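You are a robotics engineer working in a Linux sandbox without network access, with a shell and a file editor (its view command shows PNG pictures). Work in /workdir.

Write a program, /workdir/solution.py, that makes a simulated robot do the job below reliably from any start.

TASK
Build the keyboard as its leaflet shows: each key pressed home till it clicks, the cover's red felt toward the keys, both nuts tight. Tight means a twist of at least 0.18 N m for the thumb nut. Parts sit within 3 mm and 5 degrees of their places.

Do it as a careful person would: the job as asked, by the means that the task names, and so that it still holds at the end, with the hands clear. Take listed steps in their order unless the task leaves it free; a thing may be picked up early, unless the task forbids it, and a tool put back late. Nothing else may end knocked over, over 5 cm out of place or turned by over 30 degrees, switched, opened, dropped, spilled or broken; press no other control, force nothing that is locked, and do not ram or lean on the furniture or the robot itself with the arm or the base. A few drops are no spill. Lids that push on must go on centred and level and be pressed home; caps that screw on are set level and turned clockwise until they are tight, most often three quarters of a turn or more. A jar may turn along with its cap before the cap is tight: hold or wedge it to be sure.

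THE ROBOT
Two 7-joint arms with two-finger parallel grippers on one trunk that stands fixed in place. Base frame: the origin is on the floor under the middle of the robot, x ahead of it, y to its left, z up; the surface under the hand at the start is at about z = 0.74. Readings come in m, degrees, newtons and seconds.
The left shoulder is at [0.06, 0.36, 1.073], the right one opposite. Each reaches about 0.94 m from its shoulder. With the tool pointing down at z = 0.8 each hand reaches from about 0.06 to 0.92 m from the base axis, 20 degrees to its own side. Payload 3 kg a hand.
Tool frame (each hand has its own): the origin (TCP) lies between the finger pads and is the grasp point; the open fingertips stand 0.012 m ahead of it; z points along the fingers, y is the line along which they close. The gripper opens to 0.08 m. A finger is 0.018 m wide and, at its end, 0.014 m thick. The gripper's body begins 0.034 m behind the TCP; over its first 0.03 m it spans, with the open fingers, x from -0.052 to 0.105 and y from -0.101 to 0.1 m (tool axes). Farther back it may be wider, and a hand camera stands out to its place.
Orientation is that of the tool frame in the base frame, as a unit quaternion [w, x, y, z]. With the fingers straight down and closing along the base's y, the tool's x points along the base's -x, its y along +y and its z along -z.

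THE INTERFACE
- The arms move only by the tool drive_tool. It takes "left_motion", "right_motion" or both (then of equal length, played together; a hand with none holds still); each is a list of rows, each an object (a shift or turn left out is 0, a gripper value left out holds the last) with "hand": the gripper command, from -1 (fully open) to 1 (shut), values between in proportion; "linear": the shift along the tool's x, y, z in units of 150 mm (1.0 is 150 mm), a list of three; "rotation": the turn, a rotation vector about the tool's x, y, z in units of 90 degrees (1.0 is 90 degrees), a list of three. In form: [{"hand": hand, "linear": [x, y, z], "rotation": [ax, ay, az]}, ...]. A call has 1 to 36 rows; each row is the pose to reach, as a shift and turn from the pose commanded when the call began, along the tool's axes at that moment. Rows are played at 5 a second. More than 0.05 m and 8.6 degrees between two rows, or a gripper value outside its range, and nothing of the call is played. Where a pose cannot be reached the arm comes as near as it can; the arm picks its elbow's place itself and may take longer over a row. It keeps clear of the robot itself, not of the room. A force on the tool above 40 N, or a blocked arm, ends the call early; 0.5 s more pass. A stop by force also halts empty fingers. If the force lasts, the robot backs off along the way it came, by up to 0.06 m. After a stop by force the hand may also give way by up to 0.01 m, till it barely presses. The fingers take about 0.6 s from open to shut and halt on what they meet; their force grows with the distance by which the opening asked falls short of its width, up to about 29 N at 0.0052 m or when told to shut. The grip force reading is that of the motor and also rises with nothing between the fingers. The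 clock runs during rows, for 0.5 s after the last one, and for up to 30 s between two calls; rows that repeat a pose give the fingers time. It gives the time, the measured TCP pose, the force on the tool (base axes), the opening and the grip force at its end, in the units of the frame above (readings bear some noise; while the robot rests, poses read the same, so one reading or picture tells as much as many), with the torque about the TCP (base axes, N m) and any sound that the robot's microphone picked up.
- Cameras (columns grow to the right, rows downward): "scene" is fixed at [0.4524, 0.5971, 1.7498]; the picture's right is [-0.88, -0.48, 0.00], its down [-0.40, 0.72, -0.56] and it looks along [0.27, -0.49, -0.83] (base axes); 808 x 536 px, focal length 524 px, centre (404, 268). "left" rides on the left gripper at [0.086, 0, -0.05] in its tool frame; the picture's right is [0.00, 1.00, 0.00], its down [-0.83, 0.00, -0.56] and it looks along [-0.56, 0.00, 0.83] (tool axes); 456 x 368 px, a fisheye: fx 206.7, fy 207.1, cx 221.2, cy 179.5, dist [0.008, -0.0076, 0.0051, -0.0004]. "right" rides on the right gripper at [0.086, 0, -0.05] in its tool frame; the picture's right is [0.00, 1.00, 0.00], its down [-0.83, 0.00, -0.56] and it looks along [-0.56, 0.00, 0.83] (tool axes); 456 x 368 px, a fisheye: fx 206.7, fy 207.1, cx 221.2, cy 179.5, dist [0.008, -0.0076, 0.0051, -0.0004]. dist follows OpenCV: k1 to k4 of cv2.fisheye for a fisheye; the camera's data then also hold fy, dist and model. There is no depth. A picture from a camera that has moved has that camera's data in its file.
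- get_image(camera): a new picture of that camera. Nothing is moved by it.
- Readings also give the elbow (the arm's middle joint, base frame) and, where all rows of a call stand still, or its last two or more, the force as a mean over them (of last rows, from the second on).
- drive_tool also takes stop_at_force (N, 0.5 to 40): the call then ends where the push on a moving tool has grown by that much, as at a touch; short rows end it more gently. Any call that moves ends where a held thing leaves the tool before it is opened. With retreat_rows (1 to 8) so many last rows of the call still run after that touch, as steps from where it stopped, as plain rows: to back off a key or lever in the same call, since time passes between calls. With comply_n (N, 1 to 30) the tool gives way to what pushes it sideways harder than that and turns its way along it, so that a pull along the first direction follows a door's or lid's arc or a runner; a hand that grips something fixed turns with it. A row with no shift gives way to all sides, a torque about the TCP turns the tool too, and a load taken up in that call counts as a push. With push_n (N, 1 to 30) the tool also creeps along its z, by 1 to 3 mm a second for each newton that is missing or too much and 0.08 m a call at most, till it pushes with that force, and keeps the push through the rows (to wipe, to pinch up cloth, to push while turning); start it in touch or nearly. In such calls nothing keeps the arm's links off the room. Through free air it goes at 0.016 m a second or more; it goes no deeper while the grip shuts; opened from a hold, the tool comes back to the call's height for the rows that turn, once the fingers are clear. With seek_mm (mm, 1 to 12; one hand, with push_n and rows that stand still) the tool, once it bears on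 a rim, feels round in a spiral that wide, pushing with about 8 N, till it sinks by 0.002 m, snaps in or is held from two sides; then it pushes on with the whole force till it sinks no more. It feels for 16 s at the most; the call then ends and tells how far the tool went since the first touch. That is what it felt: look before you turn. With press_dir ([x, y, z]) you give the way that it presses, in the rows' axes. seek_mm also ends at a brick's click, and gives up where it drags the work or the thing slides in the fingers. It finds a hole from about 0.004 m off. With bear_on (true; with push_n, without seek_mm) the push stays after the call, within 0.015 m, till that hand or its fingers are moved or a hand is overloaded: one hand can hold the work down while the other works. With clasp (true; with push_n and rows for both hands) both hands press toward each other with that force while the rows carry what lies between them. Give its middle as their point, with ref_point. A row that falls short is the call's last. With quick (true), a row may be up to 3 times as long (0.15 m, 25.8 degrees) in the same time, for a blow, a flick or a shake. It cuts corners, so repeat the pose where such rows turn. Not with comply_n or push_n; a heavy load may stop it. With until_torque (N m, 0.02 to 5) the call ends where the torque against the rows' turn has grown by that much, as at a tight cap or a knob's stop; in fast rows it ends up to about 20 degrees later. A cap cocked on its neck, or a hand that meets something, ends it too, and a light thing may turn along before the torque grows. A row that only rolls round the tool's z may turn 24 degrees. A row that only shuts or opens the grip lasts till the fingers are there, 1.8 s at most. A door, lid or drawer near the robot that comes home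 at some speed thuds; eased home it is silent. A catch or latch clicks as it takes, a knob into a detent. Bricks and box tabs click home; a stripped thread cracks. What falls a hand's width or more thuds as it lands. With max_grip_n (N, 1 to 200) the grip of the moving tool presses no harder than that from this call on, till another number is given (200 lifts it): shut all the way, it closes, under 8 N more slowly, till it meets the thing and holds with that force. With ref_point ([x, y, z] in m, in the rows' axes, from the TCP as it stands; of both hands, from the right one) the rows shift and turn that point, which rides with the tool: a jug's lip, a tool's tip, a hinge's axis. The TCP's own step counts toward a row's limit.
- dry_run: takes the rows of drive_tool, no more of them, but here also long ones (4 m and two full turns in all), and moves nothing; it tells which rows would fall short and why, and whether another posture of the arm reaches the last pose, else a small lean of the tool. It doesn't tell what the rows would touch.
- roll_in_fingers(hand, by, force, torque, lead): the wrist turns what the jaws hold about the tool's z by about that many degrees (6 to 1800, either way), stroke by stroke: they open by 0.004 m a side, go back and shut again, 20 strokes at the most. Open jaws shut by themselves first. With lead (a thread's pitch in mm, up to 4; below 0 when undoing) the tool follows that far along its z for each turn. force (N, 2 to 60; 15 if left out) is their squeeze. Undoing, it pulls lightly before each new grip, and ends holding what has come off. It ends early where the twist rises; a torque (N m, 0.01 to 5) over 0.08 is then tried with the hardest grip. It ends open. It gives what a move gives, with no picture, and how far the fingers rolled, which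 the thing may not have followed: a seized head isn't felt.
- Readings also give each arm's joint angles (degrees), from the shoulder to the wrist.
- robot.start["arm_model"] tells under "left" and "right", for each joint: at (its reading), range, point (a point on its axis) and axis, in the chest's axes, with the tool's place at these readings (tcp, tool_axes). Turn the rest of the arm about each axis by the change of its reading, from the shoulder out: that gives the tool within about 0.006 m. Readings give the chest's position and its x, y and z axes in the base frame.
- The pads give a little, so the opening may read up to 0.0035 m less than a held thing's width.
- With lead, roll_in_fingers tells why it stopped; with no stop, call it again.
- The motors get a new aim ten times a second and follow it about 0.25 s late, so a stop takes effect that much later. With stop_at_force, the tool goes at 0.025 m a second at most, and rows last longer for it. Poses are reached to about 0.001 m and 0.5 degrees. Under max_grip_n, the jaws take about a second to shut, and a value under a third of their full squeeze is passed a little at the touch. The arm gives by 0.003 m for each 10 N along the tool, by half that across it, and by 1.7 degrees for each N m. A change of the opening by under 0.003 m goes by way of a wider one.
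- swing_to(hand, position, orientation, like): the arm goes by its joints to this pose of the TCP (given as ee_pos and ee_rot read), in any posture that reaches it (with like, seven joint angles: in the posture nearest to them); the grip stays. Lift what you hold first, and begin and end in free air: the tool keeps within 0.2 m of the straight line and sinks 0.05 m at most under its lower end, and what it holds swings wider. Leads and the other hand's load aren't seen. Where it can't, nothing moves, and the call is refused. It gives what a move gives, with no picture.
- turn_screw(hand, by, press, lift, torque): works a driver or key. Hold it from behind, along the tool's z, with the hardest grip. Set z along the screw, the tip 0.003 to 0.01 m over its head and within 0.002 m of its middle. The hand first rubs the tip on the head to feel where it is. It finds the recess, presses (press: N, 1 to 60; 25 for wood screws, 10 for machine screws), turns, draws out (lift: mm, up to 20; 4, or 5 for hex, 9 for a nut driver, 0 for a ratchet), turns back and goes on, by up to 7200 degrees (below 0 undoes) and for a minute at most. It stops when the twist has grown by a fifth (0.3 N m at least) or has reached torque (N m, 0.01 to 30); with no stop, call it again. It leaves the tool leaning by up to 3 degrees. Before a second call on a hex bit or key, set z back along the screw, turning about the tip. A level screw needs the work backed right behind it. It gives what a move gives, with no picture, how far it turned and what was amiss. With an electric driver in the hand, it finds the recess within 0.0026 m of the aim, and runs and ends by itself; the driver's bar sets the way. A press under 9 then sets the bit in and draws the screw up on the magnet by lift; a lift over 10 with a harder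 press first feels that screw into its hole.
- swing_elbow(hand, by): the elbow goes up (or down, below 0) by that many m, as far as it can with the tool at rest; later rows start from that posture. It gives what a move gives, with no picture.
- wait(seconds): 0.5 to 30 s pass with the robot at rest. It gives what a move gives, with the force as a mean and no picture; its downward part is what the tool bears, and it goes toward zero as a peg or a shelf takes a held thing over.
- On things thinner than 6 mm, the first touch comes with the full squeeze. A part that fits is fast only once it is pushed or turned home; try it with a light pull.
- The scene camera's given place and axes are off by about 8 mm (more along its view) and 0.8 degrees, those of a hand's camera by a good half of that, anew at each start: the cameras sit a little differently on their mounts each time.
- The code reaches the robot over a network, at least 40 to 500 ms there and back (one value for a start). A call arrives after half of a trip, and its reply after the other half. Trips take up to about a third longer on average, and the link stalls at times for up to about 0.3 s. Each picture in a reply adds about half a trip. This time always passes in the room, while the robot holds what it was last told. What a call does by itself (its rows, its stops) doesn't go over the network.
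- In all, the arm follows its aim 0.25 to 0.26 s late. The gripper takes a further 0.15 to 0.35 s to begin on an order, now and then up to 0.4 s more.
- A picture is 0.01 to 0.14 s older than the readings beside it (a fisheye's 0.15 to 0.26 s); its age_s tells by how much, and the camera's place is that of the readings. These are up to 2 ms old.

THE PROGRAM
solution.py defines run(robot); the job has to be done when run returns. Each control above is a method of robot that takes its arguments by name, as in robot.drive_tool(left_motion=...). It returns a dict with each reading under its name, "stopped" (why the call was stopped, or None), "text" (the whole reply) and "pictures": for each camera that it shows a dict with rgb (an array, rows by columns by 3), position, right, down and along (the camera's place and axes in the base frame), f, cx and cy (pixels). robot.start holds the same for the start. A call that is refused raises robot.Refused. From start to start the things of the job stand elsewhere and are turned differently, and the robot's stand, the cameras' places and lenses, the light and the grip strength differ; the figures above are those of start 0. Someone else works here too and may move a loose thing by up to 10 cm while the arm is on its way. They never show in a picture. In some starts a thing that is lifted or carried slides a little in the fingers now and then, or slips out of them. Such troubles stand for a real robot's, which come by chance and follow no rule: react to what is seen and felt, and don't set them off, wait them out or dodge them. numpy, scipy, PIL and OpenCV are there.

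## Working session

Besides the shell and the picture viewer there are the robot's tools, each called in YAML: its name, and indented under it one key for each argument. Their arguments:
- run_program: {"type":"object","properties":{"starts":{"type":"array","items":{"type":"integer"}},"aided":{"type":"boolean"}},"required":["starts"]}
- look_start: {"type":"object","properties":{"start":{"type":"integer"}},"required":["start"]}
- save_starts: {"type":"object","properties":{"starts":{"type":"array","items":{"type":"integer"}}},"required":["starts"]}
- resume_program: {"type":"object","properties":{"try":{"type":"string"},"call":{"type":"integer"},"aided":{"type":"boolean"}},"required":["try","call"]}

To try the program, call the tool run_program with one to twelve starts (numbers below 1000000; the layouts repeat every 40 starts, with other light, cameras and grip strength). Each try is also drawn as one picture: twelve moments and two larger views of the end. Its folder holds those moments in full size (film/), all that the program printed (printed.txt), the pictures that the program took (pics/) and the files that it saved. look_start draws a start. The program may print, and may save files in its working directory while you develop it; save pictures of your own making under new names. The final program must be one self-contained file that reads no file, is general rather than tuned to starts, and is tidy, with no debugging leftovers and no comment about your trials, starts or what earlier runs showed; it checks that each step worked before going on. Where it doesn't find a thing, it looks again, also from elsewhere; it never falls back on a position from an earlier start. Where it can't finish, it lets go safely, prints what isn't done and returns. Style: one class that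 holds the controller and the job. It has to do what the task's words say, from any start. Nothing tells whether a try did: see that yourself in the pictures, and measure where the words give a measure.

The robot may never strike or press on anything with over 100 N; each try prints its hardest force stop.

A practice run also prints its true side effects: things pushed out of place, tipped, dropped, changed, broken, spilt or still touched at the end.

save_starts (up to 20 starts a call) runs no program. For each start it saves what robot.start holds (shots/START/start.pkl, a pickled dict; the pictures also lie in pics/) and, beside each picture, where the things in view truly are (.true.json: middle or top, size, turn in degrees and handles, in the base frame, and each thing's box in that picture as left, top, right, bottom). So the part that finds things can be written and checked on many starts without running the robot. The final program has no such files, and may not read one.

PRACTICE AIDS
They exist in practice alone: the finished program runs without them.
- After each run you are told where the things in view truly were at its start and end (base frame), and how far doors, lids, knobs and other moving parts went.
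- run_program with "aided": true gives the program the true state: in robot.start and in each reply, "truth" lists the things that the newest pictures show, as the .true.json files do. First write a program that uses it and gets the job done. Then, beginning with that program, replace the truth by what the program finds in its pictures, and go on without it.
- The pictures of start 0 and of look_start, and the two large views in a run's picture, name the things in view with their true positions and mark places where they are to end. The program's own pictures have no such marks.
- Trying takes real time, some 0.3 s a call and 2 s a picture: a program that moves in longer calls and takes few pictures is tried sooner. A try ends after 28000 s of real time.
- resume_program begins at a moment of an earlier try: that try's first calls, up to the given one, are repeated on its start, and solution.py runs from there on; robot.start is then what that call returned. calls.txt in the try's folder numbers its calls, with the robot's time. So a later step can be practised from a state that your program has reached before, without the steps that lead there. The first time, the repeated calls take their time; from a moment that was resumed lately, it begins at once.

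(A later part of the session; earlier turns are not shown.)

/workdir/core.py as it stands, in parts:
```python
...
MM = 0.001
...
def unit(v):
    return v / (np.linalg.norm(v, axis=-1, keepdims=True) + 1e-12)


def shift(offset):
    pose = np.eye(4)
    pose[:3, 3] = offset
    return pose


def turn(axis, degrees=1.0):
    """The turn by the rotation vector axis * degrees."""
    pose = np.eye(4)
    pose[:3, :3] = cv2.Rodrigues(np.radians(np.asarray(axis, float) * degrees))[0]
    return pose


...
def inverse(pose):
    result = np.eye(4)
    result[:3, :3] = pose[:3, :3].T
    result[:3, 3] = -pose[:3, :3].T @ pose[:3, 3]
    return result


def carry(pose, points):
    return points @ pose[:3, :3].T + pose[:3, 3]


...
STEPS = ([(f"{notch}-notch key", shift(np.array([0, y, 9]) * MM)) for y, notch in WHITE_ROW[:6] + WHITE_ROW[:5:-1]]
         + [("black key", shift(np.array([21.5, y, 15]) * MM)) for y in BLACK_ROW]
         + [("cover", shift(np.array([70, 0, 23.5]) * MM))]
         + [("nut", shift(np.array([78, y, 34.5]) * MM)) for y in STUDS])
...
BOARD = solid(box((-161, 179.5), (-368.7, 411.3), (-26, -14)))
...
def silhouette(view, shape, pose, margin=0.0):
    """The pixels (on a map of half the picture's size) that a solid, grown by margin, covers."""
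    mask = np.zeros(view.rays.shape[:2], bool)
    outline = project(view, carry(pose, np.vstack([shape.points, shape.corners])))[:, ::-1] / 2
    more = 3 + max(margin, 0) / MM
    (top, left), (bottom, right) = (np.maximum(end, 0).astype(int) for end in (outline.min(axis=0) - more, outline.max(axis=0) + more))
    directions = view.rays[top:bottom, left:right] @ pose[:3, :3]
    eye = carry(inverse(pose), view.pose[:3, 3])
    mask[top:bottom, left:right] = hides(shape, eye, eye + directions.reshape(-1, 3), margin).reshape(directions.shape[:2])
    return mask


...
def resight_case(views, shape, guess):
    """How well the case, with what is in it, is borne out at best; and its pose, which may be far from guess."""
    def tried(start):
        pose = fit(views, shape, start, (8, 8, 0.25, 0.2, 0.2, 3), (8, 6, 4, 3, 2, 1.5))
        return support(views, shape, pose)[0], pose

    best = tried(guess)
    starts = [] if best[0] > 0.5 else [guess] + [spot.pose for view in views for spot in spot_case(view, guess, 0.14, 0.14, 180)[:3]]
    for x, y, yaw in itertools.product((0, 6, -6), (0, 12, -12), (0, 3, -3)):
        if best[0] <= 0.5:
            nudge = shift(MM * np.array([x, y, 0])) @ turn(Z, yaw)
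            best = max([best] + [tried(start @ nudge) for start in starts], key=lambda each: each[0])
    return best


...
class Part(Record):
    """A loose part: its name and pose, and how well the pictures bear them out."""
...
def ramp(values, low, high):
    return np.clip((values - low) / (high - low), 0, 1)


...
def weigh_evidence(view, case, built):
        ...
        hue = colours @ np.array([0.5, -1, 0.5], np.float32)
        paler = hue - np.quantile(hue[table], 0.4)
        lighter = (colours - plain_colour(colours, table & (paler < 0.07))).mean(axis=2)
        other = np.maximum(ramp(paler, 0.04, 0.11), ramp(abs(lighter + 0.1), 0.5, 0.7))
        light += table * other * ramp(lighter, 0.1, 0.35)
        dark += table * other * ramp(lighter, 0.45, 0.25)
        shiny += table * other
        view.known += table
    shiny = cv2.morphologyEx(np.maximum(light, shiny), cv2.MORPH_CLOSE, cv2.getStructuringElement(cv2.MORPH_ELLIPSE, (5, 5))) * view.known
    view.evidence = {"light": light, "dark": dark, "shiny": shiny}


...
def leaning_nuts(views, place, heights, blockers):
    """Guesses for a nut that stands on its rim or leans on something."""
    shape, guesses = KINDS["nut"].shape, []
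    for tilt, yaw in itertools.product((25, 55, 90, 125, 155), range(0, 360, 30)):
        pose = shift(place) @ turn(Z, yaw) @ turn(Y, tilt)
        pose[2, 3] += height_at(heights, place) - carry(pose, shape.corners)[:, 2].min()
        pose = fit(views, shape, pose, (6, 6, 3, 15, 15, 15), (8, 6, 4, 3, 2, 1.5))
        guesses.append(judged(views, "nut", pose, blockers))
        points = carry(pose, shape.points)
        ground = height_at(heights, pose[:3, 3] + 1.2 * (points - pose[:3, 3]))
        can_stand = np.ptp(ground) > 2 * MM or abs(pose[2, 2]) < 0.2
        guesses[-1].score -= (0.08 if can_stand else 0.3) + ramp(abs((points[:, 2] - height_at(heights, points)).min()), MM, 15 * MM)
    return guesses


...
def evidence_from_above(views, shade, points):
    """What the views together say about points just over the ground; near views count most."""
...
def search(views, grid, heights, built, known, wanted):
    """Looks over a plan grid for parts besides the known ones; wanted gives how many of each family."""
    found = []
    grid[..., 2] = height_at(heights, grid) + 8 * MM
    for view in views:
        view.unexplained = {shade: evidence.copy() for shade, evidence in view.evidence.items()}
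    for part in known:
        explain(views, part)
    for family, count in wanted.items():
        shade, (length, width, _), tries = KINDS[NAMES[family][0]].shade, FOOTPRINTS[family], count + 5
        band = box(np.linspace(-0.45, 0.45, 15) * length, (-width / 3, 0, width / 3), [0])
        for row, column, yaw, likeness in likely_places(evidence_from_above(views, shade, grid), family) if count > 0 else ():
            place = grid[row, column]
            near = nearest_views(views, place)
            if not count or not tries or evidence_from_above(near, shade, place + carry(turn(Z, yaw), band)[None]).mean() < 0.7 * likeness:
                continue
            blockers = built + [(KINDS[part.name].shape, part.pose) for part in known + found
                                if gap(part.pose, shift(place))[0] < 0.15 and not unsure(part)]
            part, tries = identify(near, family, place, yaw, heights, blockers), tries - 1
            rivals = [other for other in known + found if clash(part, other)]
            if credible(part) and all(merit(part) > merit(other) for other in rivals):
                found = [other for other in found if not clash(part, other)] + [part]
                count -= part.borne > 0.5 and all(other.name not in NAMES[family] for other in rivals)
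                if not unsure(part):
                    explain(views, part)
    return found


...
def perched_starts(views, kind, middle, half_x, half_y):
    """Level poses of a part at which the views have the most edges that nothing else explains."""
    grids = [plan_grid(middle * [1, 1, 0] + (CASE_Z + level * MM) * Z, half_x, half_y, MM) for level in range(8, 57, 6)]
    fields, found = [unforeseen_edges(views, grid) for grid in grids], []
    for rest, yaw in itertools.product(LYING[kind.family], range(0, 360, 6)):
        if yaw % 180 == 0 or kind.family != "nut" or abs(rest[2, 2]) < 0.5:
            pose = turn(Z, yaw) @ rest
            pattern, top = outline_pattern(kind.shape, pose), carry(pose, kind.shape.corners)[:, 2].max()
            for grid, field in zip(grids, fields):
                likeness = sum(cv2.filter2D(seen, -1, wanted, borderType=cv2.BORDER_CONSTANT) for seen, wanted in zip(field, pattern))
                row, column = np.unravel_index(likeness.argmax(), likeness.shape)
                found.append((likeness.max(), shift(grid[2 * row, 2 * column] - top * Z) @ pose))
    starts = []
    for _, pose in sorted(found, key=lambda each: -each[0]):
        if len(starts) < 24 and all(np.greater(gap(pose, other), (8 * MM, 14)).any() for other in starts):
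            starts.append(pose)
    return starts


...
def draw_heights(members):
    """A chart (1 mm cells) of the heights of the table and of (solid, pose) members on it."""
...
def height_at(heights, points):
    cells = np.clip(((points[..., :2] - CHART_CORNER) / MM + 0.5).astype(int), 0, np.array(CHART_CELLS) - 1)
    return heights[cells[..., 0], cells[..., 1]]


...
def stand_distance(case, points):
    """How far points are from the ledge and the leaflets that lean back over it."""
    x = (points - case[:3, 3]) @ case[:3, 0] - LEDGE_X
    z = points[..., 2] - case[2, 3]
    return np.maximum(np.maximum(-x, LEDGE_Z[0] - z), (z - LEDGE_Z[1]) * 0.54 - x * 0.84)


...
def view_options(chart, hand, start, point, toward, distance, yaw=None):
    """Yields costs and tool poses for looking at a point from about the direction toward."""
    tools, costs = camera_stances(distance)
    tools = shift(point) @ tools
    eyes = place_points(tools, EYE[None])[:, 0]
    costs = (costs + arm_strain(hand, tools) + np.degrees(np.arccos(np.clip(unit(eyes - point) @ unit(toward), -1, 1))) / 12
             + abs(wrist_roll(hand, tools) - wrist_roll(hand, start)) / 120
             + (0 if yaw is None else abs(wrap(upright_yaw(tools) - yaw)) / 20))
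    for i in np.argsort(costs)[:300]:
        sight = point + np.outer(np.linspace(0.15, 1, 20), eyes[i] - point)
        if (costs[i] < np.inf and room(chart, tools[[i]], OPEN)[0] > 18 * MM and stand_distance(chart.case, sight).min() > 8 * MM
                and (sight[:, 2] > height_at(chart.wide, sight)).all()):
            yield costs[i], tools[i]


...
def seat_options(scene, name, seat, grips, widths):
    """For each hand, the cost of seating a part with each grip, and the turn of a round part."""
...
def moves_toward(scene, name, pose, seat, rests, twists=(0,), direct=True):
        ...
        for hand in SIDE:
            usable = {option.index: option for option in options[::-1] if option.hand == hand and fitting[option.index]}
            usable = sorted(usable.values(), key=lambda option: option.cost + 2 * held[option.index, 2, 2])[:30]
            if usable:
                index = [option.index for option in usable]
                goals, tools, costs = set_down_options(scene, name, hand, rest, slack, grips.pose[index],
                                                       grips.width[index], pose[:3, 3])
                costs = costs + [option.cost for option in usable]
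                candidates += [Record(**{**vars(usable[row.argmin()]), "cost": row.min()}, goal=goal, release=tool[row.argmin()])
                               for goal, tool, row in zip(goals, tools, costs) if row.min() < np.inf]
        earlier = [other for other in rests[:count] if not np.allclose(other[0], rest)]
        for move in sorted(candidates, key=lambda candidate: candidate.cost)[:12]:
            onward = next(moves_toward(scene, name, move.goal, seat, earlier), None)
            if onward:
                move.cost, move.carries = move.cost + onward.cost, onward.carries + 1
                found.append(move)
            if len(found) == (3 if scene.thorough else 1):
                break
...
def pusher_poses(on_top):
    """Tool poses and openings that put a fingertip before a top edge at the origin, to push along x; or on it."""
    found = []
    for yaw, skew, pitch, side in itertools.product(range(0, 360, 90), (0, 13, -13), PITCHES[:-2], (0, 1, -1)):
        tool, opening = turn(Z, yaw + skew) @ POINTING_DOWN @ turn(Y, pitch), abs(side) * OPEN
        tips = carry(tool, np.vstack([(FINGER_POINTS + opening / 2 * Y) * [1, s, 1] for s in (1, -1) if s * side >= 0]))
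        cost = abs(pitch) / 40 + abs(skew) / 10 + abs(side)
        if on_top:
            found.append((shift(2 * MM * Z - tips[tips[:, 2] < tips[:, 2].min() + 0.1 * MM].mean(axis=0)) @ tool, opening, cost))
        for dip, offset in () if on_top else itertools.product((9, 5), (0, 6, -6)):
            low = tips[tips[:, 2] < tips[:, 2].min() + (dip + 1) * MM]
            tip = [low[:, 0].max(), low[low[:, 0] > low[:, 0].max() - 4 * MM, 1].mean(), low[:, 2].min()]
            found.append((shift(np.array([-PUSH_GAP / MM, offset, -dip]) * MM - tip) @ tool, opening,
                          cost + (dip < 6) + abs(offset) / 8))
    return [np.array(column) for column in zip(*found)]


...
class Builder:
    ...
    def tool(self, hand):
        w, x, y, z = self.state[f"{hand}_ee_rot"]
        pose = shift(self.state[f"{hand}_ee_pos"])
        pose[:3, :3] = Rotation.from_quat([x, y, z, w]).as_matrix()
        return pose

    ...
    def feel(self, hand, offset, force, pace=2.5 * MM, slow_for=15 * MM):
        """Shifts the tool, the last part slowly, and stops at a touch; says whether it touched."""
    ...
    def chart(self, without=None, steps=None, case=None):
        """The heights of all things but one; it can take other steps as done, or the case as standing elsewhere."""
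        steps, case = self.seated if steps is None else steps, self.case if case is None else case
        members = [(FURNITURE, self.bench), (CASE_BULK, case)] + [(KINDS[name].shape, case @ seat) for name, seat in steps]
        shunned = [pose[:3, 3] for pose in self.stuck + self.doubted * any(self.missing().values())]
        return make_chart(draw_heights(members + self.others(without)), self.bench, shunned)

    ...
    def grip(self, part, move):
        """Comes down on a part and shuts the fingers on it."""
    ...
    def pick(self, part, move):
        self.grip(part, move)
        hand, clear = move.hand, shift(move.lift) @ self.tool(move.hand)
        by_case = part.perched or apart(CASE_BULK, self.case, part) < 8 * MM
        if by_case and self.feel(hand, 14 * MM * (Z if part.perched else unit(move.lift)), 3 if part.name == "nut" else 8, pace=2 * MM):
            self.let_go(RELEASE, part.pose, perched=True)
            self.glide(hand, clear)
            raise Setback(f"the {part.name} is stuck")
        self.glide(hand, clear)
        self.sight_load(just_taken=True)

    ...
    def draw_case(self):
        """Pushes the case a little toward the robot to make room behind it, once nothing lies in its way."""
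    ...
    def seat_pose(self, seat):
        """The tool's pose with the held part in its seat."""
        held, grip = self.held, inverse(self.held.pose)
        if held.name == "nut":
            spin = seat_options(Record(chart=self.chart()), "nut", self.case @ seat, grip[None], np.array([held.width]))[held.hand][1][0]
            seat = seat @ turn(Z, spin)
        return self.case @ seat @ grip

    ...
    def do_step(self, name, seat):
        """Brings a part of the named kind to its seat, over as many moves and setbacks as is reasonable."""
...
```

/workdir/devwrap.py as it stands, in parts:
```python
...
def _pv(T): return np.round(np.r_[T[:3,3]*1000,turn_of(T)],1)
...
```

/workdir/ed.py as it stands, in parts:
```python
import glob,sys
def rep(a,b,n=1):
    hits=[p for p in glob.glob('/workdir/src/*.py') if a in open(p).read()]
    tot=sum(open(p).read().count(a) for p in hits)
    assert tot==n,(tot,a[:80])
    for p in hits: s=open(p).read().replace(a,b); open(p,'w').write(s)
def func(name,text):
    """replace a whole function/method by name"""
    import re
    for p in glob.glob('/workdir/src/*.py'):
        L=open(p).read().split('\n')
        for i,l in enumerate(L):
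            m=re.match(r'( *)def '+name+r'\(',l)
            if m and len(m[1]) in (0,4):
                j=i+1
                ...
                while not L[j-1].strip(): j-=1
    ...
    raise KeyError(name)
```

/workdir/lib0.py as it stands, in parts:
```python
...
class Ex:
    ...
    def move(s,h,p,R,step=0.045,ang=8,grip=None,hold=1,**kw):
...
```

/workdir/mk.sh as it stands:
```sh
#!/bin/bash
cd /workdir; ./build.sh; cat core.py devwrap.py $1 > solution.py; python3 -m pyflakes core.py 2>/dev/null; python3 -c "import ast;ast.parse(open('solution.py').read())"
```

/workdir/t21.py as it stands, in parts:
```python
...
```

```bash
cd /workdir; export OMP_NUM_THREADS=1 OPENBLAS_NUM_THREADS=1; cat > p_fix6.py <<'EOF'
from ed import *
rep("(np.maximum(end, 0).astype(int) for end in (outline.min","(np.maximum(end, 0).astype(int)\n                                    for end in (outline.min")
rep("""    starts = [] if best[0] > 0.5 else [guess] + [spot.pose""","""    if best[0] > 0.5:
        return best
    starts = [guess] + [spot.pose""")
rep("cv2.MORPH_CLOSE, cv2.getStructuringElement(cv2.MORPH_ELLIPSE, (5, 5))) * view.known","cv2.MORPH_CLOSE,\n                             cv2.getStructuringElement(cv2.MORPH_ELLIPSE, (5, 5))) * view.known")
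rep("        guesses[-1].score -= (0.08 if can_stand else 0.3) + ramp(abs((points[:, 2] - height_at(heights, points)).min()), MM, 15 * MM)",
    "        off_ground = abs((points[:, 2] - height_at(heights, points)).min())\n        guesses[-1].score -= (0.08 if can_stand else 0.3) + ramp(off_ground, MM, 15 * MM)")
rep("if not count or not tries or evidence_from_above(near, shade, place + carry(turn(Z, yaw), band)[None]).mean() < 0.7 * likeness:",
    "if (not count or not tries\n                    or evidence_from_above(near, shade, place + carry(turn(Z, yaw), band)[None]).mean() < 0.7 * likeness):")
rep("borderType=cv2.BORDER_CONSTANT) for seen, wanted in zip(field, pattern))","borderType=cv2.BORDER_CONSTANT)\n                               for seen, wanted in zip(field, pattern))")
rep("> 18 * MM and stand_distance(chart.case, sight).min() > 8 * MM","> 18 * MM\n                and stand_distance(chart.case, sight).min() > 8 * MM")
rep("""row.min()}, goal=goal, release=tool[row.argmin()])""","""row.min()},
                                      goal=goal, release=tool[row.argmin()])""")
rep("            found.append((shift(2 * MM * Z - tips[tips[:, 2] < tips[:, 2].min() + 0.1 * MM].mean(axis=0)) @ tool, opening, cost))",
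    "            tip = tips[tips[:, 2] < tips[:, 2].min() + 0.1 * MM].mean(axis=0)\n            found.append((shift(2 * MM * Z - tip) @ tool, opening, cost))")
rep("""        if by_case and self.feel(hand, 14 * MM * (Z if part.perched else unit(move.lift)), 3 if part.name == "nut" else 8, pace=2 * MM):""",
"""        way = Z if part.perched else unit(move.lift)
        if by_case and self.feel(hand, 14 * MM * way, 3 if part.name == "nut" else 8, pace=2 * MM):""")
rep("""            spin = seat_options(Record(chart=self.chart()), "nut", self.case @ seat, grip[None], np.array([held.width]))[held.hand][1][0]
            seat = seat @ turn(Z, spin)""","""            options = seat_options(Record(chart=self.chart()), "nut", self.case @ seat, grip[None], np.array([held.width]))
            seat = seat @ turn(Z, options[held.hand][1][0])""")
EOF
python3 p_fix6.py; cat > build.sh <<'EOF'
#!/bin/bash
cd /workdir; python3 -c "
import glob,re
s='\n\n\n'.join(open(p).read().strip('\n') for p in sorted(glob.glob('src/[a-z]_*.py')))+'\n'
open('core.py','w').write(re.sub(r'\n{4,}','\n\n\n',s))"
EOF
./mk.sh; tail -12 mock.py | cut -c1-260; (timeout 110 python3 mock.py 31 > o1.txt 2>&1 &); timeout 110 python3 mock.py 3 > o2.txt 2>&1; cat o1.txt o2.txt; ls mock
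```

```text
        P=s.T[camera]@shift(EYE); P[:3,:3]=P[:3,:3]@np.array([[0,1,0],[-.829,0,-.559],[-.559,0,.829]]).T; pic=dict(PIC,position=P[:3,3],right=P[:3,0],down=P[:3,1],along=P[:3,2])
        v=Record(focal=np.array([pic['f'],pic['fy']]),dist=pic['dist'],centre=np.array([pic['cx'],pic['cy']]),pose=camera_pose(pic)); D=rays(v,np.dstack(np.meshgrid(np.arange(456),np.arange(368)))); Zb=np.full((368,456),9.); im=np.full((368,456,3),90.)
        items=[(a,C,c) for a,c in STATIC]+[(KINDS[p.name].shape,p.pose,(200,195,180) if KINDS[p.name].shade!='dark' else (45,45,48)) for p in parts]+[(HOLE,p.pose@shift(q),(10,10,10)) for p in parts for q,_ in KINDS[p.name].holes]+[(hand_in_view(round(s.w[came
        for sh,T,c in items:
            u=project(v,carry(T,np.vstack([sh.points,sh.corners]))); (l,t),(r,b)=np.clip(u.min(0)-2,0,460).astype(int),np.clip(u.max(0)+3,0,460).astype(int)
            if c in((60,90,65),(110,110,120)): l,t,r,b=0,0,456,368
            d=(D[t:b,l:r]@T[:3,:3]).astype(np.float32); e=carry(inverse(T),P[:3,3])
            for pl in np.split(sh.planes,sh.starts[1:]) if d.size else ():
                nd=d@pl[:,:3].T.astype(np.float32); tt=-(pl[:,:3]@e+pl[:,3]).astype(np.float32)/(nd+1e-9); en=np.where(nd<0,tt,-9); k=en.argmax(2); en=en.max(2); ok=(en<np.where(nd>=0,tt,9).min(2))&(en>0)&(en<Zb[t:b,l:r])
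                Zb[t:b,l:r][ok]=en[ok]; im[t:b,l:r][ok]=np.outer((.75+(pl[:,:3]@T[:3,:3].T)@[.08,.05,.25])[k[ok]],c)
        pic['rgb']=np.clip(im+rng.normal(0,1,im.shape),0,255).astype(np.uint8); return {"pictures":{camera:pic},"truth":s.start["truth"]}
os.makedirs(f'mock/{n}',exist_ok=True); os.chdir(f'mock/{n}'); sp=importlib.util.spec_from_file_location('sol','/workdir/solution.py'); sol=importlib.util.module_from_spec(sp); sp.loader.exec_module(sol); sol.run(R())
0
1
10
13
18
23
3
31
5
6
8
9
```

```bash
cd /workdir; export OMP_NUM_THREADS=1 OPENBLAS_NUM_THREADS=1; tail -3 mock/31/log.txt | cut -c1-150; tail -3 mock/3/log.txt | cut -c1-150; grep -c "draw_case" mock/31/log.txt; grep "press =" mock/3/log.txt | head -3
cat > d2.py <<'EOF'
def DEV(b):
    import __main__ as M
    b.case=b.bench=b.anchor=M.C; b.ground=draw_heights([(BOARD,b.bench)])
    b.draw_case(); print('drawn', _pv(inverse(b.bench)@b.case))
    b.loose=[Part(name=p.name,pose=p.pose,perched=False) for p in M.parts]
    b.do_step(*STEPS[0]); print(len(b.seated))
EOF
./mk.sh d2.py; timeout 60 python3 mock.py 27; grep -E "stop_at|check_case|press|CRASH" mock/27/log.txt | cut -c1-130 | head -14
```

```text
  208.4 #207    . l 6 ['quick'] [650.1 124.8 891. ] yaw 15 lean 0 F [0, 0, 0] M 0 w 80.0 j5 0  
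  208.4 #209    picture
  209.9 #211    . l 5 ['quick'] [663.9  47.1 904.7] yaw 15 lean 0 F [0, 0, 0] M 0 w 80.0 j5 0  
  409.0 #401   . r 12 ['quick'] [ 650.2 -177.3  836. ] yaw 57 lean 4 F [0, 0, 0] M 0 w 80.0 j5 0  
  411.7 #402   . r 11 ['quick'] [ 659.4 -182.6  846.9] yaw -30 lean 0 F [0, 0, 0] M 0 w 80.0 j5 0  
  411.7 #404   picture
5
   89.1 #110  press = -0.0003  
  121.4 #142  press = -0.0003  
  157.0 #175  press = -0.0003  
drawn [ 0. -0.  0.  0.  0.  0.]
1
   10.6 #4  . r 16 ['stop_at_force'] [766.  -49.3 788.3] yaw 0 lean 8 F [0, 0, 0] M 0 w 0.0 j5 0  
   14.3 #5  . r 16 ['stop_at_force'] [722.  -49.3 788.3] yaw 0 lean 8 F [0, 0, 0] M 0 w 0.0 j5 0  
   21.8 #16  check_case = None [ 0. -0.  0.  0.  0.  0.] cpu 9
   43.7 #32   . r 16 ['stop_at_force'] [500.9   5.4 776.9] yaw 33 lean 0 F [0, 0, 0] M 0 w 31.8 j5 0  
   49.9 #40   . r 8 ['stop_at_force'] [655.8  14.1 803.2] yaw 0 lean 0 F [0, 0, 0] M 0 w 15.6 j5 0  
   54.2 #41   . r 19 ['stop_at_force'] [655.8  14.1 790.8] yaw 0 lean 0 F [0, 0, 0] M 0 w 15.6 j5 0  
   56.4 #43  press right-notch key [ 0.  82.2  9.   0.   0.   0. ] 7
   60.9 #46   . r 14 ['stop_at_force'] [659.8   7.  796.1] yaw 0 lean 0 F [0, 0, 0] M 0 w 0.0 j5 0  STOP force
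   62.4 #47  press = -0.0003  
```

```bash
cd /workdir; ./build.sh; cp core.py solution.py; cp core.py final_a.py; rm -rf src_bak7; cp -r src src_bak7; python3 -c "import solution; print(solution.run)"; grep -c "open(\|pickle\|truth" solution.py; pkill -f mock.py
```

```text
<function run at 0x7fd7ae692c00>
0
```

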